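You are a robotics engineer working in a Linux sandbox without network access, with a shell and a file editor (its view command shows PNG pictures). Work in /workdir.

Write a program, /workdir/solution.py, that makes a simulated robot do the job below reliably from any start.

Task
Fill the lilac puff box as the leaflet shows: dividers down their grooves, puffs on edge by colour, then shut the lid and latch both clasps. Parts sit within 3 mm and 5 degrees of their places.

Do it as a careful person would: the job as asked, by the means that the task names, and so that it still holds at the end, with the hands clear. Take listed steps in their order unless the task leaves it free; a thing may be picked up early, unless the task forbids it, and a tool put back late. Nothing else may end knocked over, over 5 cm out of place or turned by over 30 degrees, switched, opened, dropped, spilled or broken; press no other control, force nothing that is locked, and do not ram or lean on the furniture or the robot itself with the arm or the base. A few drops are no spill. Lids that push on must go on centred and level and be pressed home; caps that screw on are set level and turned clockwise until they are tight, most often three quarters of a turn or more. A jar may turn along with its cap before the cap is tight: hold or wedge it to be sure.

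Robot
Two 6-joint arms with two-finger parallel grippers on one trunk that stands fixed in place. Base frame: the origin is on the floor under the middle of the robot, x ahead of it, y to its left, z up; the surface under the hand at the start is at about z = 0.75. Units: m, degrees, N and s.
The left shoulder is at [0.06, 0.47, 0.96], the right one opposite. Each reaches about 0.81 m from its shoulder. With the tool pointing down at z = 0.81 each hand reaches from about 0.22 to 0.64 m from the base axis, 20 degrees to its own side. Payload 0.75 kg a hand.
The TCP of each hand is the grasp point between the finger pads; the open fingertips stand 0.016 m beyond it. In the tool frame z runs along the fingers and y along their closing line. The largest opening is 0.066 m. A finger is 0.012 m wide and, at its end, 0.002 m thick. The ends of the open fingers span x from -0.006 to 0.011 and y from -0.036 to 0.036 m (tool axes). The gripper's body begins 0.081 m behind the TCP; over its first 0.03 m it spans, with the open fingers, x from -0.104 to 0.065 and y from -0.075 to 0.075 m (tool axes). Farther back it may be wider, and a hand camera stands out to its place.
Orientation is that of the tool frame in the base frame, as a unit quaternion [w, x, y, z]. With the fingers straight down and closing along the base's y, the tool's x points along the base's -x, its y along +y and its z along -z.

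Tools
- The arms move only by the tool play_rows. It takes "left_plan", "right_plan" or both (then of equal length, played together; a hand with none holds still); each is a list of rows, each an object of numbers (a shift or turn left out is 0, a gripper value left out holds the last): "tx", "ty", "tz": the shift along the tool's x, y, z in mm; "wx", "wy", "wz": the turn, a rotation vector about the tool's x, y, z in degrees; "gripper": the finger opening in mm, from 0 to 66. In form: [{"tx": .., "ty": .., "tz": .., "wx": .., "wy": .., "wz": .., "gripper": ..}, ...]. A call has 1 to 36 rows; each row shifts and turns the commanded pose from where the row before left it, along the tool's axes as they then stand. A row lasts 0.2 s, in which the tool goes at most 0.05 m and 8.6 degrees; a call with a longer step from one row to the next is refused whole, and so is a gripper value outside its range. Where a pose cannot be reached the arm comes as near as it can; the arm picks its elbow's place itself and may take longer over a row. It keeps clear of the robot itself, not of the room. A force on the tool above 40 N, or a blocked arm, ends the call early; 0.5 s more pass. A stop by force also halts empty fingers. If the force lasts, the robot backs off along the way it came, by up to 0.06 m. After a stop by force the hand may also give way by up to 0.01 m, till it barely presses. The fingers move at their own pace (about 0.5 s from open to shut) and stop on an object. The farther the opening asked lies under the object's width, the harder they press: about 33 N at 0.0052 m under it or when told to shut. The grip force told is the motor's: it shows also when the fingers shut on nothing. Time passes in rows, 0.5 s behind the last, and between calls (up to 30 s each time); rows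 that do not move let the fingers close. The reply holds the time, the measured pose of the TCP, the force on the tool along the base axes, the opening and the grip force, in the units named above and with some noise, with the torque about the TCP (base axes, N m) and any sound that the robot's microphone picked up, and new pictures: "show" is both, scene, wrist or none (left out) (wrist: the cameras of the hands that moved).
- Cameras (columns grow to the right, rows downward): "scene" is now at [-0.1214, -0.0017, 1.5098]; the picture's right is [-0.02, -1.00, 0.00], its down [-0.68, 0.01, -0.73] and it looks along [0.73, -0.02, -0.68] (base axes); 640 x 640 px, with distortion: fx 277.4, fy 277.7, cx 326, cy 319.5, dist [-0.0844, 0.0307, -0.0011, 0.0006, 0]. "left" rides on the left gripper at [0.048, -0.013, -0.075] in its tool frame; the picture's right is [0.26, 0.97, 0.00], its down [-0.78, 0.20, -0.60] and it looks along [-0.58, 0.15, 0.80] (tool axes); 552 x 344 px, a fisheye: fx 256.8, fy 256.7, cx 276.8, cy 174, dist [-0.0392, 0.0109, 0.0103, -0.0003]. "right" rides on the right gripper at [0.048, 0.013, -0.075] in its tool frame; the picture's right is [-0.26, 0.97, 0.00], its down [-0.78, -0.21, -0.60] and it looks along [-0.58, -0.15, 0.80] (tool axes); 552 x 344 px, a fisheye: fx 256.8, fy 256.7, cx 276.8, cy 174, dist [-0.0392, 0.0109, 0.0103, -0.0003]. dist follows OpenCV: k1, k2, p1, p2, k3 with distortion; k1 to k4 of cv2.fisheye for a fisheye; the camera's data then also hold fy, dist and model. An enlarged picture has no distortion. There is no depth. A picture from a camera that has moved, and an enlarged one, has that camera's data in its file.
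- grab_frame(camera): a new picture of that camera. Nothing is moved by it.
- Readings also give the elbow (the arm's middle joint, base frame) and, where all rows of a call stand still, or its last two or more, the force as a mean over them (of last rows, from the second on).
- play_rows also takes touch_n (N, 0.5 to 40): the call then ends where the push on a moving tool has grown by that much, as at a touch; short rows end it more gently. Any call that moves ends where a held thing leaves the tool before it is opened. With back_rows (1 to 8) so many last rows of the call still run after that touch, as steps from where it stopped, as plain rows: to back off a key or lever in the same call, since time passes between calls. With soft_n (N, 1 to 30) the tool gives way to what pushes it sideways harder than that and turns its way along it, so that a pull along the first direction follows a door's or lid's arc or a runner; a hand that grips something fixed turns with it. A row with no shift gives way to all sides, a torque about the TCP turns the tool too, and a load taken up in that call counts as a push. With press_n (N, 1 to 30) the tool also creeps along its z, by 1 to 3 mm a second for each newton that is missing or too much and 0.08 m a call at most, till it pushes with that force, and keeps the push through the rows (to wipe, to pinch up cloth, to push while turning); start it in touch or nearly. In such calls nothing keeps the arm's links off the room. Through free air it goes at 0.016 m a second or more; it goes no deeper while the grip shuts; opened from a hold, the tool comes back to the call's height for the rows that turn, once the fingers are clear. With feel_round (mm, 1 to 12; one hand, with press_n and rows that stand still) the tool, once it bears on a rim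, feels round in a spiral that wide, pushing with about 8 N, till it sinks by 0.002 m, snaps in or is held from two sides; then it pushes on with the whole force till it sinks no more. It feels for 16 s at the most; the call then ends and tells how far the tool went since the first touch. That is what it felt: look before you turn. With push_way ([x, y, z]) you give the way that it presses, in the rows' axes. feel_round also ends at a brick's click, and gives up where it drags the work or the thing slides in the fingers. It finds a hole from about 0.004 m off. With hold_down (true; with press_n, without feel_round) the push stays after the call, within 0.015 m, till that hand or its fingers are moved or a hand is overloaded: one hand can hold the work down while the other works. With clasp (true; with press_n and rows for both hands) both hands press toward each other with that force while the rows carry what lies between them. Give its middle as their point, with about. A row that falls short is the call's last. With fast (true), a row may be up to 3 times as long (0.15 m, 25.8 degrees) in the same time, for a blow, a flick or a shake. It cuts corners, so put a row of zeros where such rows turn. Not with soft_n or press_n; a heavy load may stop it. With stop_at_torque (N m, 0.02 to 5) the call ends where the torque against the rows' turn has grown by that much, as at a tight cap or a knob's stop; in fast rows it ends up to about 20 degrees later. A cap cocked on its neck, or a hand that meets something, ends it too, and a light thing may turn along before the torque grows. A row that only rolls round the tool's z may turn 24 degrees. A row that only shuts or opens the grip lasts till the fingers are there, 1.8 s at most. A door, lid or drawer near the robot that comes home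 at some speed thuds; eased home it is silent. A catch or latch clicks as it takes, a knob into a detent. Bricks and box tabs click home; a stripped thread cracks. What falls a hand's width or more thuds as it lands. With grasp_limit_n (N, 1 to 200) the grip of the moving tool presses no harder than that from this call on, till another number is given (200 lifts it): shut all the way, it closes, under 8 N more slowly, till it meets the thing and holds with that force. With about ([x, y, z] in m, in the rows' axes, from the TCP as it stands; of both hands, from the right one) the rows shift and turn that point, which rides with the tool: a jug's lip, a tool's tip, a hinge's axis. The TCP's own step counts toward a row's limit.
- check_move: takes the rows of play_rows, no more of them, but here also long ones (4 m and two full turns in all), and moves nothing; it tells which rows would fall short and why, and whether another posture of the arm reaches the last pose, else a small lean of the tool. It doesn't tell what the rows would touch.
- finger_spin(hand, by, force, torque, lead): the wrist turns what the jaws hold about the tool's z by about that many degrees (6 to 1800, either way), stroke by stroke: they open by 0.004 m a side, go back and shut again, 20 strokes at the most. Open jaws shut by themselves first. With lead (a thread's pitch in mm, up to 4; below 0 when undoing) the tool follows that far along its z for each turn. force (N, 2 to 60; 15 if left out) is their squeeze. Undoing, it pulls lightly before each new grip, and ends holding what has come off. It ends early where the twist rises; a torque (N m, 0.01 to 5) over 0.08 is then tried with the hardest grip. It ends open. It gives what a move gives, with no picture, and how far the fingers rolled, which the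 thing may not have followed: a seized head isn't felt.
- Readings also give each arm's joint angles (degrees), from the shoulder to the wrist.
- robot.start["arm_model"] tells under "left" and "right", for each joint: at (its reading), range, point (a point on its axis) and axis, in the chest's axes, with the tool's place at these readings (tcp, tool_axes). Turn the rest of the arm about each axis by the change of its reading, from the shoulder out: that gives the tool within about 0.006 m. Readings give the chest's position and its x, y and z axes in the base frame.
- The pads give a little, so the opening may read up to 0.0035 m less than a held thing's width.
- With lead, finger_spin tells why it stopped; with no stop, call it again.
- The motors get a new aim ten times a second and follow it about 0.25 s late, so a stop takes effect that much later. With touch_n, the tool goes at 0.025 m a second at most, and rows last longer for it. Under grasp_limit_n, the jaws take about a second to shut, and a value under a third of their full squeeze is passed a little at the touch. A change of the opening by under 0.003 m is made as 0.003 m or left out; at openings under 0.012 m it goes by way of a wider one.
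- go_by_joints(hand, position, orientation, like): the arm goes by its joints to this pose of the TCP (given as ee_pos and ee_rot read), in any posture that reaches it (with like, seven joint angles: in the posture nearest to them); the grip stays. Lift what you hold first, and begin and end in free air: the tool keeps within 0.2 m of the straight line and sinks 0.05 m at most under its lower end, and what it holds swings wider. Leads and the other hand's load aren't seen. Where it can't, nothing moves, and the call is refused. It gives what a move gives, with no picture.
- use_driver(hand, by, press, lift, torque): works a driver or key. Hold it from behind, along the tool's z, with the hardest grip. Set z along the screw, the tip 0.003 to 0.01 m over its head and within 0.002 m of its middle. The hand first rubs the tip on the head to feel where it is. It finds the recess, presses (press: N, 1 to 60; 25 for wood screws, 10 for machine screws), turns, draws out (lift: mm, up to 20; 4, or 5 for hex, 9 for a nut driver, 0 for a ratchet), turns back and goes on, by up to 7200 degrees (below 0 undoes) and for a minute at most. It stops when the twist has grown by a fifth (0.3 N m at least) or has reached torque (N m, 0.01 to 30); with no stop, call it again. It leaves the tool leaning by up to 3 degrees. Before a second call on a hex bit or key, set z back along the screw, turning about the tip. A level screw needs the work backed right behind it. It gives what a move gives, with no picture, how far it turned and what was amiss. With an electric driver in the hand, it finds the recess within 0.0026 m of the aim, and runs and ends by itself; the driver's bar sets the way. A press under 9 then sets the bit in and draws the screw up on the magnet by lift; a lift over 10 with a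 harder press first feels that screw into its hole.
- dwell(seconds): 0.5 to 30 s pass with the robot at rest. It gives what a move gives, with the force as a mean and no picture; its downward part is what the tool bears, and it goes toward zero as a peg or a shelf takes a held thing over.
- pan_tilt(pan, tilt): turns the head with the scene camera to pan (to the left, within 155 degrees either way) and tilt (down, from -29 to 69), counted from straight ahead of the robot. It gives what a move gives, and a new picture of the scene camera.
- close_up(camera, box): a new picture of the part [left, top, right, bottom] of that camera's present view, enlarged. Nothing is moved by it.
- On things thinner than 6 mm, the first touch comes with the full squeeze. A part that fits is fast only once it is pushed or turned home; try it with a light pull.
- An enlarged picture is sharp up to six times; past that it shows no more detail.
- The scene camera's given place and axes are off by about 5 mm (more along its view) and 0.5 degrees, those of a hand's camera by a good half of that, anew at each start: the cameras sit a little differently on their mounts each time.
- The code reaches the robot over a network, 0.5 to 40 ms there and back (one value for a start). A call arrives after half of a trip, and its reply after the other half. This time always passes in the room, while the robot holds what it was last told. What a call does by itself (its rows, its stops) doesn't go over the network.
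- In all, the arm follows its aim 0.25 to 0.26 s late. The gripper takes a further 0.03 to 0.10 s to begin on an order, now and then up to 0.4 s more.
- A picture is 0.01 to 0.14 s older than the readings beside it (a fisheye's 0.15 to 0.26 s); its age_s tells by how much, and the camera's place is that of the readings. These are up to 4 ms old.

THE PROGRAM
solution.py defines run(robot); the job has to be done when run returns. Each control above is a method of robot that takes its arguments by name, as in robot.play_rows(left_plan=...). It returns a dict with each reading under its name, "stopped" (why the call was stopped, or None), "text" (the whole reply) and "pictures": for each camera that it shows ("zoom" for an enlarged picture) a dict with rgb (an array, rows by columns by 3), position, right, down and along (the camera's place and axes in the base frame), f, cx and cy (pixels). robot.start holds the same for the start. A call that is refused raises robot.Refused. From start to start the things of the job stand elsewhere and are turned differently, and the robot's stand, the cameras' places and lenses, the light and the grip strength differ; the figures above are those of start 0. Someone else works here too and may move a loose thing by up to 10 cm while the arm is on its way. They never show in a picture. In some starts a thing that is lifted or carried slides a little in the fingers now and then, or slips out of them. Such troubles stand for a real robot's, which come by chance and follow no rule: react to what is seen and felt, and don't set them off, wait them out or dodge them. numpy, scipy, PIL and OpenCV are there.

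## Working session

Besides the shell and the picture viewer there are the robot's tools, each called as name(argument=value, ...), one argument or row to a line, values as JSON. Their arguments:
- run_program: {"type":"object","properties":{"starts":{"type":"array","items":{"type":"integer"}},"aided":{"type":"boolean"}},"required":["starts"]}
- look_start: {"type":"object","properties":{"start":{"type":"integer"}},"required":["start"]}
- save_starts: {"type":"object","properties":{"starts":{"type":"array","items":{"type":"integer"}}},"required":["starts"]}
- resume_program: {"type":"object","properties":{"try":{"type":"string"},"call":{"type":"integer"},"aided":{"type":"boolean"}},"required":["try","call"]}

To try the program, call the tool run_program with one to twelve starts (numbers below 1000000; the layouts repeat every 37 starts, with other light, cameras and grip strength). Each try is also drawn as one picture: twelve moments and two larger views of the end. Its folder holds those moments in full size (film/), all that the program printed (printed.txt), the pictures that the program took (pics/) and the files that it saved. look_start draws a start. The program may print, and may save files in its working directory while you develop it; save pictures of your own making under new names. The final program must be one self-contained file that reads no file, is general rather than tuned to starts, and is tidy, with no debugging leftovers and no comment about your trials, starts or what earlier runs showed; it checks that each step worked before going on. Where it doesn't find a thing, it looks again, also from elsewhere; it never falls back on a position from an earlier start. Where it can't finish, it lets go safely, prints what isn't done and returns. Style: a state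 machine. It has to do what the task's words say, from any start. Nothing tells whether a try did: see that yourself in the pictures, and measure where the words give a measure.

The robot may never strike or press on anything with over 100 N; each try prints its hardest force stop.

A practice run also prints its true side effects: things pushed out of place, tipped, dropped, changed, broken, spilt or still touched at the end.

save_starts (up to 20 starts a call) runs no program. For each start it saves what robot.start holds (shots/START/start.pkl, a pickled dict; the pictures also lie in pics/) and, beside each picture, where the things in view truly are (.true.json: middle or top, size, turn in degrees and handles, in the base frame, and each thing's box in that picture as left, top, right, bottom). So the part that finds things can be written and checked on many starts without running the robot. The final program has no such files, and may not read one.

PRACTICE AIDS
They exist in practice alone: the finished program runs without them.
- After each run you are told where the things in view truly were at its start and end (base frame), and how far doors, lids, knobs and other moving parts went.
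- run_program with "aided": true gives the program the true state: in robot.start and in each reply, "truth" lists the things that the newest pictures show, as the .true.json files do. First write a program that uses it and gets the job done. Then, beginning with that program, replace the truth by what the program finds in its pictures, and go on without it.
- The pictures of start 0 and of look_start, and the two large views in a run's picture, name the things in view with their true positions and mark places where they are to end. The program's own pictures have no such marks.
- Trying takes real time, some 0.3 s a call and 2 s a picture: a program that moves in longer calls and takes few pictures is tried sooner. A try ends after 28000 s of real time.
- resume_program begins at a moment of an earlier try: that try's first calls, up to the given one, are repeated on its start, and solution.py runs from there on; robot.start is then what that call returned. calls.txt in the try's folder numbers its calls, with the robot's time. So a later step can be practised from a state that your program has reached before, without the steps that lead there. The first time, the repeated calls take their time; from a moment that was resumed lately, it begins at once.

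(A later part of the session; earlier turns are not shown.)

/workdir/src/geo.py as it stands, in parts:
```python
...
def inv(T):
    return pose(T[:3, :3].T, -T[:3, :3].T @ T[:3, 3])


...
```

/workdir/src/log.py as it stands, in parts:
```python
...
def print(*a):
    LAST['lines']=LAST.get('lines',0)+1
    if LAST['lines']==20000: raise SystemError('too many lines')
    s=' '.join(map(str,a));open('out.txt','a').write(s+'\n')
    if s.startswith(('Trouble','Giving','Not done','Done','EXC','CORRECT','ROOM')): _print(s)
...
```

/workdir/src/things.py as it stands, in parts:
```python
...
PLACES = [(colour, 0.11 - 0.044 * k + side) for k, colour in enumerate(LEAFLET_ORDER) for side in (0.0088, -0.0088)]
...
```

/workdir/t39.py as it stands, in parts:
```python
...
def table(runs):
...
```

```bash
cd /workdir && sed -n 330,650p src/job.py
```

```text
        if goal is box.pose:
            return self.choose
        log('ROOM', fmt(inv(box.pose) @ goal), cost(box.pose), cost(goal))
        arm = self.use(easiest(self.arms, self.groove(k), goal)[0])
        self.pull_divider(box, shift(0, GROOVES[k], SEAT_HEIGHT), k)
        arm.glide(shift(z=0.002) @ goal @ inv(box.pose) @ arm.tool, step=0.004)
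        moved = arm.tool @ arm.held @ shift(0, -GROOVES[k])
        box.pose = flat_pose(*moved[:2, 3], TABLE, yaw_of(moved))
        arm.release(0.012)
        return self.check_divider

    # ------------------------------------------------------------ states: puffs

    def place(self, k):
        """Where a puff shows to the hands' cameras when it stands in its place."""
        return self.box.pose @ shift(-SEEN_NEARER, PLACES[k][1], SEAT_HEIGHT)

    def placer(self, k):
        """The arm that sets a puff in; the right one spares the hand-over."""
        costs = {arm: min(effort(arm, tilt, self.place(k)) for tilt in TILTS) for arm in self.arms}
        return self.right if costs[self.right] < costs[self.left] + 3.6 else self.left

    def fetch_puff(self):
        """Takes a puff so turned in the fingers that it will come down on a flat of its rim."""
        arm, tray = self.use(self.right), self.tray
        arm.grip(0.028)
        if not tray.colours:
            self.overlook(tray)
        free = set(range(len(PLACES))) - set(self.box.puffs)
        k = min(free)
        if k ^ 1 in free and self.placer(k ^ 1) is self.left:
            k ^= 1
        slot = min(j for j in tray.full if tray.colours[j] == PLACES[k][0])
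        puff, placer = Puff(PLACES[k][0]), self.placer(k)
        direct = placer is arm
        lag = -off_flat(TRAY_RIBBON - (0 if direct else MEETING_TILTS[0] - MEETING_TILTS[1] - 3.5))

        def place():
            return tray.pose @ shift(*tray.slots[slot])

        ways = [(later + lag + n * FACET, later) for later in range(0, 45, 2) for n in (-2, -1, 0, 1)]
        tilt, later = min((way for way in ways if -10 < way[0] < 45),
                          key=lambda way: effort(arm, way[0], place()) + 2 * effort(placer, way[1], self.place(k)))
        turned = turn('y', later * direct - tilt)

        def above(P, height):
            return shift(z=height) @ pinch(P @ turned, later * direct)

        self.approach(tray, lambda: above(place(), 0.07))
        arm.glide(above(place(), 0.025), step=0.02)
        view = self.look(tray)
        seen = arm.spot(puff, [place()], view, SEATED)
        if seen is None:
            raise Trouble('no %s shows in its slot' % puff.name)
        P = pose(place()[:3, :3], seen[:3, 3])
        arm.glide(above(P, 0.0))
        arm.settle(above(P, 0.0), 0.0015)
        if not arm.take(puff, P @ turned):
            arm.grip(0.028)
            raise Trouble('the fingers shut on no puff in the tray')
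        tray.full.discard(slot)
        self.goal, puff.placer, puff.tilt = k, placer.name, later
        puff.drift = (0.0001 if direct else 0.0006, -0.0004 * SIDE[placer.name])
        return self.carry_puff

    def carry_puff(self):
        return self.seat_puff if self.arm.part.placer == self.arm.name else self.hand_over

    def hand_over(self):
        giver, taker, puff = self.arm, self.other(self.arm), self.arm.part
        side = SIDE[taker.name]
        meeting = flat_pose(0.3, 0.06 * side, 0.98, 35 * side)
        giver.rise(CRUISE)
        giver.inspect(giver.picture())
        taker.rise(CRUISE)
        taker.grip(0.03)
        taker.travel(shift(0.3, 0.25 * side, 1.04) @ DOWN)
        giver.travel(pinch(meeting @ turn('y', -MEETING_TILTS[0]), 0))
        P = pose(meeting[:3, :3], (giver.tool @ giver.held)[:3, 3]) @ turn('y', puff.tilt - MEETING_TILTS[1])

        def short(distance):
            return pinch(P, puff.tilt) @ shift(z=-distance)

        taker.travel(short(0.1), short(0.05))
        for distance, wide in ((0.015, OFFERED), (0.0, None)):
            seen = taker.spot(puff, [P], taker.picture(), LOOSE, wide)
            if seen is None:
                taker.travel(short(0.1))
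                giver.wait(0.5)
                giver.check_hold()
                raise Trouble('the offered puff does not show')
            P = seen
            taker.glide(short(distance))
        taker.settle(short(0.0), 0.0015)
        if not taker.take(puff, P):
            taker.grip(0.03)
            taker.travel(short(0.1))
            giver.wait(0.5)
            giver.check_hold()
            raise Trouble('the fingers shut on no puff in the hand-over')
        self.arm = taker
        giver.release(0.03)
        giver.travel(giver.tool @ shift(z=-0.05), shift(0.3, -0.4 * side, 1.0) @ DOWN)
        taker.inspect(taker.picture())
        return self.carry_puff

    def seat_puff(self):
        arm, puff = self.use(self.arm), self.arm.part

        def above(height):
            return self.place(self.goal) @ shift(z=height) @ inv(arm.held)

        view = self.approach(self.box, lambda: above(0.075))
        ribbon = puff.ribbon(view, inv(arm.mount) @ arm.held)
        log('    ribbon', ribbon)
        if ribbon is not None:
            arm.held = arm.held @ turn('y', off_flat(ribbon))
            if arm.strain(above(0.06)) > 0.009:
                arm.held = arm.held @ turn('y', FACET)
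        arm.glide(above(0.06), step=0.02)
        arm.glide(above(0.03))
        return self.drop_puff

    def drop_puff(self):
        """Lets go with the fingertips level with the dividers' tops."""
        arm, k, drift = self.arm, self.goal, self.arm.part.drift

        def goal():
            tips = apply(inv(arm.held) @ TIP, [(-0.005, 0, 0), (0.005, 0, 0)])[:, 2].min()
            drop = np.clip(RIM_HEIGHT - 0.002 - SEAT_HEIGHT - tips, 0.003, 0.013)
            return self.place(k) @ shift(-drift[0], -drift[1], drop) @ inv(arm.held)

        self.look(self.box, needed=False)
        arm.glide(goal())
        for _ in range(4):
            arm.settle(goal(), 0.0008)
            arm.ease(STILL)
            self.look(self.box, needed=False)
            if arm.off_by(goal()) < 0.0011:
                break
        log('AT', arm.name, k, fmt(inv(self.place(k)) @ arm.tool @ arm.held))
        arm.release(0.017)
        self.box.puffs[k] = None
        arm.rise(0.09)
        arm.wait(1.5)
        self.measure_puffs(k, self.look(self.box))
        return self.choose

    def check_puffs(self):
        """Looks at a puff that may have moved."""
        k = min(k for k, T in self.box.puffs.items() if T is None)
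        arm, tilt = easiest(self.arms, self.place(k))
        self.use(arm).grip(0.03)
        self.measure_puffs(k, self.approach(self.box, lambda: hand_at(raised(self.place(k), 0.1), tilt)))
        return self.choose

    def measure_puffs(self, k, view):
        """Notes how the puffs of a compartment stand to their places; one that isn't there has strayed."""
        puffs = self.box.puffs
        for j in {k, k ^ 1} & set(puffs):
            puff = Puff(PLACES[j][0])
            seen = self.arm.spot(puff, [self.place(j) @ shift(x) for x in (0, -0.011, 0.011)], view, SEATED)
            if seen is None:
                del puffs[j]
                self.strays.append(Dropped(puff, self.place(j)))
            else:
                puffs[j] = inv(self.place(j)) @ seen
            log('SEEN', self.arm.name, j, seen is not None and fmt(puffs[j]))

    def misplaced(self):
        return [k for k, T in self.box.puffs.items() if self.attempts['puff', k] < 3
                and (np.linalg.norm(T[:2, 3]) > PUFF_TOLERANCE or T[1, 1] < np.cos(np.radians(3.8)))]

    def lift_misplaced(self):
        """Takes a puff again by its faces; it stands on a flat now, and so it will come down as it is held."""
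        box, k = self.box, self.misplaced()[0]
        self.attempts['puff', k] += 1
        arm, tilt = easiest([self.placer(k)], self.place(k))
        puff, P, side = Puff(PLACES[k][0]), box.puffs[k], (-1) ** k
        log('CORRECT', k, fmt(P))

        def above(height, room):
            """The grip, kept off the divider by some room."""
            return self.place(k) @ pinch(shift(P[0, 3], side * min(side * P[1, 3], -room), height), tilt)

        self.use(arm).grip(0.0175)
        if (arm.tool @ TIP)[2, 3] > TABLE + 0.1:
            self.approach(box, lambda: above(0.07, 0))
        arm.glide(above(0.014, 0.0003))
        self.look(box, needed=False)
        arm.settle(above(0.014, 0.0003), 0.0008)
        box.puffs.update({j: None for j in (k, k ^ 1) if j in box.puffs})
        arm.glide(above(0.009, 0.0003), above(0.001, 0.0015), step=0.003)
        arm.settle(above(0.001, 0.0015), 0.0015, 2)
        log('    down', fmt(inv(self.place(k)) @ arm.tool @ TIP @ DOWN))
        if (inv(self.place(k)) @ arm.tool @ TIP)[2, 3] > PUFF_GRIP + 0.004:
            return self.choose
        if not arm.take(puff, self.place(k) @ shift(P[0, 3])):
            arm.grip(0.0175)
            return self.choose
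        del box.puffs[k]
        self.goal, puff.placer, puff.drift = k, arm.name, (0, 0)
        arm.glide(shift(z=0.012) @ arm.tool)
        return self.drop_puff

    # ------------------------------------------------------------ states: parts that have strayed

    def find_stray(self):
        stray = self.strays.pop()
        log('Trouble: DROP', fmt(inv(self.box.pose) @ stray.place), 'base', fmt(stray.place))
        self.arm.grip(0.05)
        self.arm.rise(CRUISE)
        with suppress(Trouble):
            self.look(self.box)
        if isinstance(stray.part, Divider):
            self.box.dividers.add(self.goal)
        else:
            k = min((k for k in range(12) if PLACES[k][0] == stray.part.colour and k not in self.box.puffs), key=lambda k: abs(k - self.goal))
            self.box.puffs[k] = np.eye(4)
        return self.choose

    # ------------------------------------------------------------ states: lid and clasps

    def lid_sweep(self, arm, tilt, first, last):
        """Tool poses that go down beside the open lid's end, under it, and with it over its top."""
        side = SIDE[arm.name]
        angles = np.array([165, 150, 130, 110, 90, 75, 60, 45, 30])
        clear = np.interp(angles, (30, 60, 130), (0.01, 0.014, 0.018))
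        points = [(0.12, 0.165, 0.12), (0.12, 0.16, 0.06), (0.12, 0.155, 0.03), (0.12, 0.117, 0.03)]
        points += [apply(lid_pose(a), (-0.017, 0.117, 0.0692 + c)) for a, c in zip(angles, clear)]
        headings = np.interp([180] * 4 + list(angles), (60, 150), (last, first))
        return [hand_at(self.box.pose @ flat_pose(x, side * y, z, side * h), tilt) for (x, y, z), h in zip(points, headings)]

    def shut_lid(self):
        """Lifts the lid by its end with the shut fingers and carries it over its top."""
        box = self.box
        self.spend('shutting the lid', 4)

        def cost(way):
            arm, tilt, first, last = way
            unusual = (58 - tilt) / 2 + ((first + 62) / 12) ** 2 + ((last + 80) / 15) ** 2 + 3 * (arm is self.right)
            return unusual + 1000 * arm.strain(*self.lid_sweep(*way))

        way = min(product(self.arms, (58, 52), range(-94, -37, 8), (-70, -80, -92, -102)), key=cost)
        log('LID', way[0].name, way[1:], cost(way))
        arm, end = self.use(way[0]), shift(0.03, 0.09 * SIDE[way[0].name], CRUISE)
        arm.grip(0.0, grasp_limit_n=200)
        self.approach(box, lambda: hand_at(box.pose @ end, easiest([arm], box.pose @ end)[1]))
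        arm.travel(*self.lid_sweep(*way)[:2])
        self.look(box, needed=False)
        for T in self.lid_sweep(*way)[2:]:
            arm.glide(T)
        box.lid = 0
        arm.rise(0.16)
        return self.latch

    def latch(self):
        """The near fingertip swings the clasp in and stays above its lip, where a squeeze can't jam."""
        box = self.box
        k = min(set(range(len(CLASPS))) - box.latched)
        attempt = self.spend('latching clasp %d' % k, 5)
        arm, lean = latching(self.arms, box.pose, k)[1:]
        log('LATCH', k, arm.name, lean, latching(self.arms, box.pose, k)[0])

        def at(x, z):
            return straddle(box.pose, k, arm, lean, x, z)

        def front():
            arm.travel(at(-0.069, 0.116))
            view = arm.picture()
            if not arm.locate(box, view, wide=True):
                raise Trouble('the shut box does not show')
            return box.clasp_front(view, arm.tool @ arm.mount, CLASPS[k])

        self.use(arm).rise(0.13)
        arm.head_for(box)
        arm.grip(STRADDLE, grasp_limit_n=200)
        out = front()
        log('    front', out)
        if out is None:
            box.lid = 180.0
            raise Trouble('no clasp shows at the front of the box')
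        arm.glide(at(-0.067, 0.076), step=0.02)
        self.look(box, needed=False)
        arm.settle(at(-0.067, 0.076), 0.0015, 2)
        arm.glide(at(-0.066, 0.064), at(-0.061, 0.054), step=0.003)
        clicked = self.squeeze_clasp(arm, min(21 + 3 * attempt, 30))
        arm.grip(0.066, grasp_limit_n=200)
        arm.rise(0.095)
        out = front()
        log('    front', out)
        if out is not None and out < (0.065 if clicked else 0.064):
            box.latched.add(k)
        return self.choose

    def squeeze_clasp(self, arm, press):
        """Holds the lid down with the far finger and squeezes until the clasp clicks; tells whether it did."""
        way = unit(unit((shoulder(arm.name) - arm.tool[:3, 3]) * [1, 1, 0]) * 0.25 + self.box.pose[:3, 0] * 0.1 - [0, 0, 1])
        tips = apply(arm.tool @ TIP, [(0, s * STRADDLE / 2, 0) for s in (-1, 1)])
        pivot = pose(self.box.pose[:3, :3], tips[tips[:, 2].argmax()])
        roll = row_of(inv(arm.tool) @ pivot @ turn('y', -1.1) @ inv(pivot) @ arm.tool)
        opening, arm.clicks = STRADDLE, 0
        with suppress(Trouble):
            arm.send([STILL] * 10, press_n=press, push_way=list(way @ arm.tool[:3, :3]))
            while not arm.clicks and opening > max(arm.width - 0.011, 0.044):
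                opening -= 0.003
                arm.send([dict(roll, gripper=1000 * opening), STILL])
        with suppress(Trouble):
            for limit in (8, 2):
                arm.send([STILL] * 3, grasp_limit_n=limit)
            height = arm.tool[2, 3]
            for _ in range(5):
                arm.send([row_of(pose(p=-0.003 * way @ arm.tool[:3, :3]))] * 4)
                if arm.tool[2, 3] > height + 0.003:
                    break
        arm.lose_track()
        return arm.clicks > 0


def run(robot):
    Job(robot).run()
```

```bash
cd /workdir && cat src/log.py src/r1.py src/p6.py lib.py; cat t39.py; cat stats2.py
```

```text
# ======== dev logging layer
import pickle,traceback
np.set_printoptions(precision=2,suppress=True,linewidth=200)
LOG=[];LAST={}
def fmt(T): v=to_vec(T);return '%s %s'%((v[:3]*1000).round(1),np.degrees(v[3:]).round(1))
_print=print
def print(*a):
    LAST['lines']=LAST.get('lines',0)+1
    if LAST['lines']==20000: raise SystemError('too many lines')
    s=' '.join(map(str,a));open('out.txt','a').write(s+'\n')
    if s.startswith(('Trouble','Giving','Not done','Done','EXC','CORRECT','ROOM')): _print(s)
log=print
_fi=Fit.__init__
def _fit(self,*a,**k): _fi(self,*a,**k);LAST['fit']=self;LAST.get('fits',[]).append(self)
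Fit.__init__=_fit
def _entry(a,v):
    if not hasattr(v,'no'):
        v.no=len(LOG);v.im=np.clip(v.rgb[:,:,::-1]*(190/v.white.max()),0,255).astype(np.uint8).copy()
        LOG.append(dict(arm=a.name,state=LAST.get('state'),jpg=cv2.imencode('.jpg',v.rgb,[1,97,cv2.IMWRITE_JPEG_SAMPLING_FACTOR,cv2.IMWRITE_JPEG_SAMPLING_FACTOR_444])[1],cast=v.cast,f=v.f,c=v.c,tool=a.tool,mount=a.mount,q=a.q,base=a.base,offset=a.offset,width=a.width,part=a.part and a.part.name,held0=a.held,poses={t.name:t.pose for t in LAST['things']},dividers=set(LAST['things'][0].dividers),lid=LAST['things'][0].lid))
    return LOG[v.no]
def _mark(v,col):
    f=LAST['fit']
    for p,k in zip(v.pixels(apply(f.T,f.found[:,:3])),f.met):
        if abs(p).max()<3000: cv2.circle(v.im,(int(p[0]*16),int(p[1]*16)),14,col if k else (0,0,255),-1,cv2.LINE_AA,4)
    cv2.imwrite('d%03d.jpg'%v.no,v.im)
_loc=Arm.locate
def _locate(a,th,v,**k):
    e=_entry(a,v);ok=_loc(a,th,v,**k);f=LAST['fit'];e.update(T=f.T,thing=th.name,pose=th.pose,tool1=a.tool,ok=ok);_mark(v,(0,160,0))
    print('  %d'%v.no,a.name[0],th.name,'ok' if ok else 'NO',k or '','s %.2f n %d'%(f.share,f.count),'moved',(f.x[6:]*[1000,1000,57]).round(1),'tip',fmt(inv(th.pose)@a.tool@TIP@DOWN));return ok
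Arm.locate=_locate
_ins=Arm.inspect
def _inspect(a,v):
    e=_entry(a,v);h=a.held;ok=_ins(a,v);f=LAST['fit'];e['held']=a.held;_mark(v,(255,100,0))
    print('  %d    held'%v.no,'ok' if ok else 'NO','s %.2f n %d'%(f.share,f.count),'by',fmt(inv(h)@a.held),'at',fmt(inv(LAST['things'][0].pose)@a.tool@a.held));return ok
Arm.inspect=_inspect
_sp=Arm.spot
def _spot(a,part,guesses,v,*r,**k):
    e=_entry(a,v);LAST['fits']=[];T=_sp(a,part,guesses,v,*r,**k);f=LAST['fit']=max(LAST.pop('fits'),key=lambda f:f.share*(f.count>=15));e.setdefault('spots',[]).append((part.name,guesses[0],T));_mark(v,(255,0,255))
    print('  %d    spot'%v.no,part.name,'s %.2f n %d'%(f.share,f.count),T is not None and fmt(inv(guesses[0])@T));return T
Arm.spot=_spot
def _snap(job):
    d={k:v for k,v in job.__dict__.items() if k not in('robot','arms','left','right','arm','scene','first_scene')}
    d['armstate']={a.name:{k:v for k,v in a.__dict__.items() if k not in('robot','reply','lens')} for a in job.arms};d['armname']=getattr(job,'arm',job.left).name
    return d
def _plain(o):
    if isinstance(o,np.ndarray): return ('nd',o.round(6).tolist())
    if isinstance(o,(np.floating,np.integer,np.bool_)): return o.item()
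    if isinstance(o,Counter): return ('counter',dict(o))
    if isinstance(o,dict): return {k:_plain(v) for k,v in o.items()}
    if isinstance(o,list): return [_plain(v) for v in o]
    if isinstance(o,(Box,Rack,Tray,Puff,Divider,Dropped)): return ('obj',type(o).__name__,{k:_plain(v) for k,v in o.__dict__.items() if k not in('rim','lid_rim','ribs')})
    return o
def _unplain(o):
    if isinstance(o,tuple) and o and o[0]=='nd': return np.array(o[1])
    if isinstance(o,tuple) and o and o[0]=='counter': return Counter(o[1])
    if isinstance(o,tuple) and o and o[0]=='obj':
        c=globals()[o[1]];x=c() if c in(Box,Rack,Tray) else c.__new__(c);x.__dict__.update(_unplain(o[2]));return x
    if isinstance(o,dict): return {k:_unplain(v) for k,v in o.items()}
    if isinstance(o,list): return [_unplain(v) for v in o]
    return o
class _Count:
    def __init__(s,r,n): s.r=r;s.n=n;s.Refused=r.Refused;s.start=r.start;s.clock=0
    def __getattr__(s,k):
        f=getattr(s.r,k)
        def g(**kw):
            s.n+=1;r=f(**kw);s.clock=r.get('clock',s.clock)
            if r.get('truth'): LAST['truth']=r['truth']
            if r.get('heard'): print('  heard',r['heard'])
            if r.get('stopped'): print('  stopped',r['stopped'])
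            return r
        return g
def _wrap(name):
    f=getattr(Job,name)
    def g(job):
        LAST['state']=name;r=job.robot;LAST['n']=LAST.get('n',0)+1
        if LAST['n']>700: raise SystemError('too many states')
        if name!='choose': print('STATE',name,'call',r.n,'t %.0f'%r.clock,'goal',job.goal)
        if name in('shut_lid','latch','finish'): trace(r,name)
        open('states.txt','a').write(repr((r.n,name,_plain(_snap(job))))+'\n')
        return f(job)
    setattr(Job,name,g)
for _n in 'make_room check_divider check_puffs begin survey choose finish fetch_divider seat_divider fetch_puff hand_over seat_puff drop_puff lift_misplaced shut_lid latch find_stray rescue set_up check_all'.split():
    if hasattr(Job,_n): _wrap(_n)
_fot=find_on_table
def find_on_table(v,t,o):
    T=_fot(v,t,o);cv2.imwrite('s%03d.jpg'%len(LOG),np.clip(v.rgb[:,:,::-1]*(190/v.white.max()),0,255).astype(np.uint8));print('  survey',t.name,T is not None and fmt(T));return T
def _score(robot):
    t=robot.grab_frame(camera='scene')['truth'];t=t['things'] if isinstance(t,dict) else t
    d=np.array([x['centre'] for x in t if x['name']=='divider']);b=[x for x in t if 'box' in x['name']][0]
    B=flat_pose(*b['centre'][:2],0.781,b['yaw']+90)@shift(0.0021)
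    if len(d)==5 and abs(apply(inv(B),d)[:,0]).max()<0.003:
        e=apply(inv(B),d);e=e[np.argsort(-e[:,1])];print('TRUE mean of dividers',e.mean(0)*1000);B=B@flat_pose(e[:,0].mean()/3,e[:,1].mean()/2,0,-np.degrees(np.polyfit(e[:,1],e[:,0],1)[0]))
    o=[]
    for x in t:
        p=apply(inv(B),x['centre'])
        if x['name']=='divider': k=np.argmin(abs(p[1]-np.array(GROOVES)));e=p-[0,GROOVES[k],0];n='D%d'%k
        elif 'cushion' in x['name']: k=min((i for i in range(12) if PLACES[i][0] in x['name']),key=lambda i:abs(p[1]-PLACES[i][1]));e=p-[0,PLACES[k][1],0];n='P%d'%k
        else: continue
        o.append((np.linalg.norm(e)*1000,n,e*1000,(x['yaw']-yaw_of(B)+45)%90-45,x['tilt']))
    for r in sorted(o,key=lambda r:(r[1][0],int(r[1][1:]))): print('TRUE',r[1],r[2].round(1),'%.0f'%r[3],r[4])
    print('Done score: n %d worst'%len(o),' '.join('%s %.1f'%(r[1],r[0]) for r in sorted(o,key=lambda r:-r[0])[:3]),'yaw %.0f'%max(abs(r[3]) for r in o))
def trace(robot,tag=''):
    if 'truth' not in LAST and 'truth' not in robot.start: return
    t=robot.grab_frame(camera='scene')['truth'];t=t['things'] if isinstance(t,dict) else t
    d=np.array([x['centre'] for x in t if x['name']=='divider']);b=[x for x in t if 'box' in x['name']]
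    if not b: return print('TRACE',tag,'box hidden')
    b=b[0];B=flat_pose(*b['centre'][:2],0.781,b['yaw']+90)@shift(0.0021)
    P=np.array([x['centre'] for x in t if 'cushion' in x['name']]);o=''
    e=apply(inv(B),d) if len(d) else []
    if len(e)>2 and abs(e[:,0]).max()<0.005:
        B=B@flat_pose(0,0,0,-np.degrees(np.polyfit(e[:,1],e[:,0],1)[0]));P=apply(inv(B),P);P=P[np.argsort(-P[:,1])]
        o='div %.1f puffs %s mean %.1f'%(1000*e[:,0].mean(),' '.join('%.0f'%x for x in 1000*P[:,0]),1000*P[:,0].mean())
    print('TRACE',tag,'box',(np.array(b['centre'])*1000).round(),'%.1f'%yaw_of(B),'tilt',b['tilt'],o)
def tips(arm,tag=''):
    T=inv(LAST['things'][0].pose)@arm.tool;w=arm.width/2
    t=apply(T,[(0.0038,w,0.0164),(0.0038,-w,0.0164)]);t=t[np.argsort(t[:,0])]
    print('   ',tag,'near',(t[0]*1000).round(1),'far',(t[1]*1000).round(1),'al %.1f'%np.degrees(np.arctan2(t[1,2]-t[0,2],t[1,0]-t[0,0])),'w %.1f'%(arm.width*1000),arm.reply[arm.name+'_gripper_force'],'F',(LAST['things'][0].pose[:3,:3].T@arm.force).round(1))
_send=Arm.send
def _sendlog(a,rows,**k):
    try: _send(a,rows,**k)
    finally:
        if LAST.get('state')=='latch' and (a.tool@TIP)[2,3]<TABLE+0.09: tips(a,str(rows[0].get('gripper','P' if 'press_n' in k else ''))[:4])
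        if LAST.get('state')=='latch' and (a.tool@TIP)[2,3]<TABLE+0.075:
            open('press.txt','a').write(repr((a.name,rows,{x:(list(map(float,y)) if x=='push_way' else y) for x,y in k.items()},a.q.tolist(),a.force.tolist(),a.reply[a.name+'_ft_torque']))+'\n')
            if globals().get('TRACE'): trace(a.robot)
Arm.send=_sendlog
def run(robot):
    R=globals().get('RESUME');robot=_Count(robot,R[0] if R else 0)
    if R: robot.start=dict(robot.dwell(seconds=0.5),pictures={n:robot.grab_frame(camera=n)['pictures'][n] for n in SIDE})
    job=Job(robot)
    if R:
        d=_unplain(R[2])
        for a in job.arms:
            q,w=a.q,a.width;a.__dict__.update(d['armstate'][a.name]);a.q,a.width=q,w
            if a.cast is not None: a.cast=np.float32(a.cast)
        job.arm=getattr(job,d.pop('armname'));d.pop('armstate');job.__dict__.update(d);job.begin=getattr(job,R[1])
    LAST['things']=(job.box,job.rack,job.tray)
    try:
        if 'probe' in globals(): probe(job)
        else: job.run()
    except Exception: print('EXC',traceback.format_exc())
    finally:
        if 'truth' in robot.start or 'truth' in LAST: _score(robot)
        print('END t %.0f'%robot.clock,'box',job.box.pose is not None and fmt(job.box.pose));pickle.dump(LOG,open('log.pkl','wb'))
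TRACE=True
RESUME=(600, 'shut_lid', {'box': ('obj', 'Box', {'pose': ('nd', [[0.999139, -0.0415, 0.0, 0.413338], [0.0415, 0.999139, 0.0, -0.026932], [0.0, 0.0, 1.0, 0.75], [0.0, 0.0, 0.0, 1.0]]), 'home': ('nd', [[0.999952, -0.009787, 0.0, 0.416918], [0.009787, 0.999952, 0.0, -0.038824], [0.0, 0.0, 1.0, 0.75], [0.0, 0.0, 0.0, 1.0]]), 'lid': 180.0, 'dividers': {0, 1, 2, 3, 4}, 'puffs': {1: ('nd', [[0.999935, 0.011415, 5.3e-05, -0.000977], [-0.011415, 0.999891, 0.009313, -0.000593], [5.3e-05, -0.009313, 0.999957, -0.000603], [0.0, 0.0, 0.0, 1.0]]), 0: ('nd', [[1.0, -0.000838, -0.0, -0.001577], [0.000838, 1.0, 0.00024, -0.00022], [-0.0, -0.00024, 1.0, -0.000557], [0.0, 0.0, 0.0, 1.0]]), 2: ('nd', [[0.999995, 0.003193, 1.2e-05, -0.001202], [-0.003193, 0.999966, 0.007647, -0.000625], [1.2e-05, -0.007647, 0.999971, 0.000414], [0.0, 0.0, 0.0, 1.0]]), 3: ('nd', [[0.999998, -0.002006, -8e-06, -0.000812], [0.002006, 0.999964, 0.00827, -0.000755], [-8e-06, -0.00827, 0.999966, 4.2e-05], [0.0, 0.0, 0.0, 1.0]]), 5: ('nd', [[0.999938, 0.011163, 0.000145, 0.000333], [-0.011163, 0.999601, 0.025949, -0.001957], [0.000145, -0.025949, 0.999663, 0.000576], [0.0, 0.0, 0.0, 1.0]]), 4: ('nd', [[0.999995, 0.003282, 2.6e-05, 0.000701], [-0.003282, 0.99987, 0.015779, -0.000807], [2.6e-05, -0.015779, 0.999876, 0.000314], [0.0, 0.0, 0.0, 1.0]]), 6: ('nd', [[0.999998, -0.002095, 1e-05, 0.00118], [0.002095, 0.999953, -0.009485, -9.8e-05], [1e-05, 0.009485, 0.999955, 0.000294], [0.0, 0.0, 0.0, 1.0]]), 7: ('nd', [[1.0, 0.00027, -0.0, 0.000124], [-0.00027, 0.999993, -0.003632, 0.000106], [-0.0, 0.003632, 0.999993, 0.00012], [0.0, 0.0, 0.0, 1.0]]), 8: ('nd', [[0.999986, 0.005293, 8e-06, -0.00076], [-0.005293, 0.999982, 0.00285, -1.7e-05], [8e-06, -0.00285, 0.999996, 0.000186], [0.0, 0.0, 0.0, 1.0]]), 9: ('nd',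 [[0.999982, -0.005919, -2.8e-05, 0.00049], [0.005919, 0.999939, 0.009357, 0.001226], [-2.8e-05, -0.009357, 0.999956, -0.000108], [0.0, 0.0, 0.0, 1.0]]), 10: ('nd', [[0.999925, -0.012264, 3.5e-05, -0.000419], [0.012264, 0.999908, -0.005761, -0.001284], [3.5e-05, 0.005761, 0.999983, -0.0002], [0.0, 0.0, 0.0, 1.0]]), 11: ('nd', [[1.0, 0.000541, -1e-06, -0.000119], [-0.000541, 0.999994, -0.003312, -0.000621], [-1e-06, 0.003312, 0.999995, -0.00026], [0.0, 0.0, 0.0, 1.0]])}, 'latched': set()}), 'rack': ('obj', 'Rack', {'pose': ('nd', [[0.801374, 0.598164, 0.0, 0.398494], [-0.598164, 0.801374, 0.0, 0.273673], [0.0, 0.0, 1.0, 0.75], [0.0, 0.0, 0.0, 1.0]]), 'full': set(), 'home': ('nd', [[0.79422, 0.607631, 0.0, 0.402492], [-0.607631, 0.79422, 0.0, 0.270059], [0.0, 0.0, 1.0, 0.75], [0.0, 0.0, 0.0, 1.0]])}), 'tray': ('obj', 'Tray', {'pose': ('nd', [[0.998587, -0.05314, 0.0, 0.354242], [0.05314, 0.998587, 0.0, -0.316101], [0.0, 0.0, 1.0, 0.75], [0.0, 0.0, 0.0, 1.0]]), 'full': set(), 'home': ('nd', [[0.999266, -0.038297, 0.0, 0.348421], [0.038297, 0.999266, 0.0, -0.325443], [0.0, 0.0, 1.0, 0.75], [0.0, 0.0, 0.0, 1.0]]), 'colours': ['pink', 'green', 'purple', 'blue', 'brown', 'yellow', 'green', 'pink', 'blue', 'purple', 'yellow', 'brown']}), 'goal': 11, 'strays': [], 'attempts': ('counter', {'setting in divider 1': 3, 'setting in divider 4': 1, 'setting in divider 3': 1, 'setting in divider 2': 1, 'setting in divider 0': 1, 'room': 1, ('puff', 2): 1, ('puff', 4): 2}), 'armstate': {'left': {'name': 'left', 'mount': ('nd', [[0.256243, -0.776417, -0.575774, 0.047091], [0.966612, 0.20553, 0.153031, -0.013557], [-0.000477, -0.595764, 0.80316, -0.073338], [0.0, 0.0, 0.0, 1.0]]), 'offset': ('nd', [-0.000173, -0.000192, -0.000669, 0.001827, -0.018889, 0.017153]), 'offsets': {'box': ('nd', [-0.000173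, -0.000192, -0.000669, 0.001827, -0.018889, 0.017153]), 'rack': ('nd', [-0.0011, -0.00422, -0.00294, 0.007249, -0.012499, 0.018934])}, 'clicks': 0, 'cast': ('nd', [124.10113525390625, 125.94525146484375, 124.72643280029297]), 'part': None, 'held': ('nd', [[-0.997864, 0.005209, -0.065119, 0.005729], [0.008401, 0.998771, -0.048845, 0.001235], [0.064785, -0.049288, -0.996681, 0.035288], [0.0, 0.0, 0.0, 1.0]]), 'width': 0.0173, 'force': ('nd', [5.18, -2.59, 1.51]), 'q': ('nd', [-0.285616, -0.332983, 2.11589, -0.001317, 1.37804, -0.305398]), 'command': ('nd', [-0.280727, -0.349428, 2.115134, -0.00338, 1.378614, -0.299929]), 'unsure': ('nd', [6e-06, 6e-06, 6e-06, 6e-06, 6e-06, 6e-06])}, 'right': {'name': 'right', 'mount': ('nd', [[-0.254591, -0.777303, -0.575312, 0.046887], [0.967045, -0.203011, -0.153656, 0.011663], [0.002643, -0.595472, 0.803372, -0.073134], [0.0, 0.0, 0.0, 1.0]]), 'offset': ('nd', [-0.005736, 0.000824, 0.000801, 0.05479, -0.048519, 0.050275]), 'offsets': {'box': ('nd', [-0.005736, 0.000824, 0.000801, 0.05479, -0.048519, 0.050275]), 'tray': ('nd', [-0.003901, -0.001386, 0.000509, 0.051084, -0.032855, 0.052109])}, 'clicks': 0, 'cast': ('nd', [116.68092346191406, 116.28388977050781, 113.28781127929688]), 'part': None, 'held': ('nd', [[-0.990003, 0.004672, -0.140968, 0.005022], [0.000657, 0.999593, 0.028516, -0.000432], [0.141043, 0.028139, -0.989603, 0.034722], [0.0, 0.0, 0.0, 1.0]]), 'width': 0.0176, 'force': ('nd', [0.68, 0.94, -4.73]), 'q': ('nd', [0.771818, 0.489084, 1.573519, -0.14442, 1.005921, 0.725292]), 'command': ('nd', [0.772412, 0.457447, 1.560187, -0.14542, 1.005054, 0.722367]), 'unsure': ('nd', [3e-06, 2e-06, 2e-06, 2e-06, 2e-06, 2e-06])}}, 'armname': 'right'})

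def wrench(arm): return np.r_[arm.force,arm.reply[arm.name+'_ft_torque']]
def jac(arm,q):
    T0=forward(arm.name,q)
    def f(q):
        T=forward(arm.name,q);return np.r_[T[:3,3],Rot.from_matrix(T[:3,:3]@T0[:3,:3].T).as_rotvec()]
    return slopes(f,q)[1]
def probe(job):
    job.begin()
    for arm in job.arms:
        s=SIDE[arm.name];arm.travel(hand_at(flat_pose(0.42,0.25*s,0.95,-50*s),20));arm.ease(STILL,STILL,STILL)
        for j in range(6):
            out=[]
            for d in (1,-1,-1,1):
                q0=arm.q.copy();t0=jac(arm,arm.q).T@wrench(arm)
                dq=np.zeros(6);dq[j]=np.radians([0.2,0.4,0.3,0.1,0.07,0.2][j])*d
                arm.send(arm.rows_to([arm.command+dq],0.04)+[STILL]*4);arm.command=arm.command+dq
                t1=jac(arm,arm.q).T@wrench(arm)
                print(arm.name,j,'dq',np.degrees(dq[j]).round(2),'moved',np.degrees(arm.q-q0).round(2),'dtau',(t1-t0).round(2))
from dev import *
for f in('geo','track','things','arm','job'):exec(open(f'/workdir/src/{f}.py').read())
from mont import mont
np.set_printoptions(precision=2)
def logview(e,cast=None):
    rgb=e['rgb'] if 'rgb' in e else cv2.imdecode(e['jpg'],1)
    return View(dict(rgb=rgb,right=[1,0,0],down=[0,1,0],along=[0,0,1],position=[0,0,0],f=e['f'][0],cx=e['c'][0],cy=e['c'][1]),e.get('cast',cast))
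def fmt(T): v=to_vec(T);return '%s %s'%((v[:3]*1000).round(1),np.degrees(v[3:]).round(1))
def fake(e):
    a=Arm.__new__(Arm);a.name=e['arm'];a.q=e['q'];a.base=e.get('base',np.eye(4));a.offset=e['offset'];a.mount=e['mount'];a.cast=e.get('cast');a.width=e['width'];a.offsets={'box':0,'rack':0,'tray':0};a.held=e.get('held0');a.part=None;return a
def log(r): return pickle.load(open(glob.glob(f'/workdir/runs/{r.rstrip("/") if r.endswith("/") else r+"*"}/log.pkl')[0],'rb'))
def zoom(v,P,r=40,s=5,lines=(),gain=None):
    u=v.pixels(P);x0,y0=int(u[0])-r,int(u[1])-r
    im=np.clip(v.rgb[:,:,::-1]*(gain or 200/v.white.max()),0,255).astype(np.uint8)
    M=np.float32([[s,0,-x0*s+(s-1)/2],[0,s,-y0*s+(s-1)/2]]);o=cv2.warpAffine(im,M,(2*r*s,2*r*s),flags=cv2.INTER_CUBIC)
    for L,c in lines:
        for p in v.pixels(L):
            q=M@[*p,1]
            if abs(q).max()<3000: cv2.circle(o,(int(q[0]*16),int(q[1]*16)),18,c,-1,cv2.LINE_AA,4)
    return o
def scatter(x,y,cols,title='',size=(520,400)):
    im=np.full((size[1],size[0],3),255,np.uint8);x0,x1,y0,y1=x.min(),x.max(),y.min(),y.max()
    X=lambda v:int(40+(v-x0)/(x1-x0)*(size[0]-50));Y=lambda v:int(size[1]-20-(v-y0)/(y1-y0)*(size[1]-40))
    for lo,hi,ax in((x0,x1,0),(y0,y1,1)):
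        st=min(s for s in(.001,.002,.005,.01,.02,.05,.1,.2,.5,1,2,5,10,20,50) if (hi-lo)/s<9)
        for v in np.arange(np.ceil(lo/st)*st,hi,st):
            cv2.line(im,*(((X(v),0),(X(v),size[1]-15)) if ax==0 else((35,Y(v)),(size[0],Y(v)))),(220,220,220));cv2.putText(im,'%g'%round(v,3),(X(v)-12,size[1]-3) if ax==0 else(0,Y(v)),0,0.38,(0,0,0))
    for a,b,c in zip(x,y,cols): cv2.circle(im,(X(a),Y(b)),2,c,-1)
    cv2.putText(im,title,(50,12),0,0.5,(0,0,0));return im
from lib import *
import re,sys
num=lambda s:np.array([float(x) for x in re.findall(r'-?\d+\.?\d*',s)])
def table(runs):
  R=[]
  for f in sorted(sum([glob.glob(f'runs/{a}/out.txt') for a in runs],[])):
    M={};T={};n=0;last=None
    for l in open(f):
        m=re.match(r'\s+(\d+)\s+spot',l)
        if m: last=int(m[1])
        if l.startswith('SEEN') and 'False' not in l: p=l.split(None,3);M[int(p[2])]=(p[1],num(p[3]),last)
        if l.startswith('TRUE P'): v=num(l);T[int(v[0])]=v[1:3]
        n+=l.startswith('LATCH')
    if n!=2 or len(T)<10 or max(np.hypot(*t) for t in T.values())>5: continue
    L=pickle.load(open(f[:-7]+'log.pkl','rb'))
    for k in T:
        if k not in M: continue
        e=L[M[k][2]];eye=inv(e['T'])[:3,3]*1000-[0,PLACES[k][1]*1000,31]
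        R.append((f[5:-8],k,M[k][0][0],M[k][2],eye,T[k]-M[k][1][:2],M[k][1],T[k]))
  return R
if __name__=='__main__':
    R=table(['035*'])
    E=np.array([r[4] for r in R]);D=np.array([r[5] for r in R]);M=np.array([r[6] for r in R]);left=np.array([r[2]=='l' for r in R])
    c=[(0,0,255) if l else (255,0,0) for l in left];ks=np.array([r[1] for r in R])
    cv2.imwrite('v/m.png',np.vstack([np.hstack([scatter(E[:,0]/E[:,2],D[:,0],c,'dx vs eye x/z'),scatter(M[:,2],D[:,0],c,'dx vs meas z'),scatter(M[:,0],D[:,0],c,'dx vs meas x')]),np.hstack([scatter(E[:,1]/E[:,2],D[:,1],c,'dy vs eye y/z'),scatter(ks*1.,D[:,1],c,'dy vs k'),scatter(M[:,1],D[:,1],c,'dy vs meas y')])]))
    print(D.mean(0),D.std(0),np.array([r[7] for r in R]).mean(0),np.array([r[7] for r in R]).std(0))
import re,sys,glob,numpy as np
np.set_printoptions(precision=1,suppress=True,linewidth=200)
num=lambda s:np.array([float(x) for x in re.findall(r'-?\d+\.?\d*',s)])
for f in sorted(sum([glob.glob(f'runs/{a}*/out.txt') for a in sys.argv[1:]],[])):
    M={};T={};n=0
    for l in open(f):
        if l.startswith('SEEN') and 'False' not in l: p=l.split(None,3);M[int(p[2])]=(p[1],num(p[3])[:2])
        if l.startswith('TRUE P'): v=num(l);T[int(v[0])]=v[1:3]
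        n+=l.startswith('LATCH')
    ks=sorted(k for k in M if k in T and np.hypot(*T[k])<8)
    if len(ks)>5: d=np.array([T[k]-M[k][1] for k in ks]);print(f[5:-8],'latches',n,''.join(M[k][0][0] for k in ks),'\n   dx',d[:,0],'dy',d[:,1])
```

```bash
cd /workdir && ls runs | tr '\n' ' ' && cat > t40.py <<'EOF'
from t39 import *
R=table(['035*','03[1-4]*'])
print(len(R),sorted({r[0] for r in R}))
E=np.array([r[4] for r in R]);D=np.array([r[5] for r in R]);M=np.array([r[6] for r in R]);left=np.array([r[2]=='l' for r in R])*1.;ks=np.array([r[1] for r in R]);Y=np.array([PLACES[k][1]*1000 for k in ks]);side=(-1.)**ks
def reg(y,F,names):
    A=np.column_stack([np.ones(len(y))]+F);c,*_=np.linalg.lstsq(A,y,rcond=None);r=y-A@c
    se=np.sqrt(np.diag(np.linalg.inv(A.T@A))*r.var())
    print(' '.join('%s %.3f(%.3f)'%(n,a,b) for n,a,b in zip(['1']+names,c,se)),'sd %.2f'%r.std())
reg(D[:,0],[],[]);reg(D[:,0],[M[:,2]],['z']);reg(D[:,0],[M[:,2],M[:,0],left,Y,E[:,0]/E[:,2]],['z','x','left','Y','ex'])
reg(D[:,1],[],[]);reg(D[:,1],[Y],['Y']);reg(D[:,1],[left],['left']);reg(D[:,1],[Y,left,side,M[:,1],M[:,2]*E[:,1]/E[:,2],E[:,1]/E[:,2],M[:,3]],['Y','left','side','y','z*ey','ey','rx'])
print('eye',E.mean(0),E.std(0))
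print('meas',M.mean(0),M.std(0))
EOF
python t40.py
```

```text
003_start0 004_start0 005_start0 006_start0 007_start0 008_start1 008_start12 008_start14 008_start17 008_start2 008_start20 008_start26 008_start6 009_start0 010_start0 011_start0 012_start0 012_start40 012_start81 013_start0 014_start0 015_start0 016_start0 017_start0 018_start0 019_start0 020_start0 021_start0 022_start0 023_start0 024_start2 024_start6 025_start2 026_start2 026_start6 027_start0 027_start1 027_start10 027_start13 027_start14 027_start18 027_start25 027_start26 027_start27 027_start3 027_start5 027_start9 028_start26 029_start13 030_start0 030_start1 030_start10 030_start13 030_start14 030_start18 030_start2 030_start26 030_start27 030_start35 030_start5 030_start8 031_start18 031_start35 032_start35 033_start35 034_start35 035_start10 035_start14 035_start18 035_start2 035_start27 035_start28 035_start30 035_start7 035_start8 035_start9 80 ['035_start14', '035_start18', '035_start27', '035_start28', '035_start30', '035_start7', '035_start8', '035_start9']
1 0.114(0.073) sd 0.65
1 0.230(0.066) z 0.785(0.148) sd 0.56
1 -1.151(0.412) z 0.878(0.146) x 0.019(0.080) left 0.459(0.170) Y -0.001(0.001) ex -2.818(0.880) sd 0.51
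1 0.305(0.066) sd 0.59
1 0.200(0.060) Y 0.005(0.001) sd 0.51
1 0.076(0.083) left 0.482(0.121) sd 0.54
1 0.128(0.090) Y 0.003(0.001) left 0.128(0.164) side -0.033(0.095) y -0.174(0.076) z*ey 0.801(1.735) ey -1.350(1.235) rx -0.301(0.083) sd 0.45
eye [-59.29   1.54 141.01] [ 8.13 12.27  6.87]
meas [-0.08  0.09 -0.15 -0.28  0.    0.11] [0.8  0.67 0.42 0.73 0.   0.39]
```

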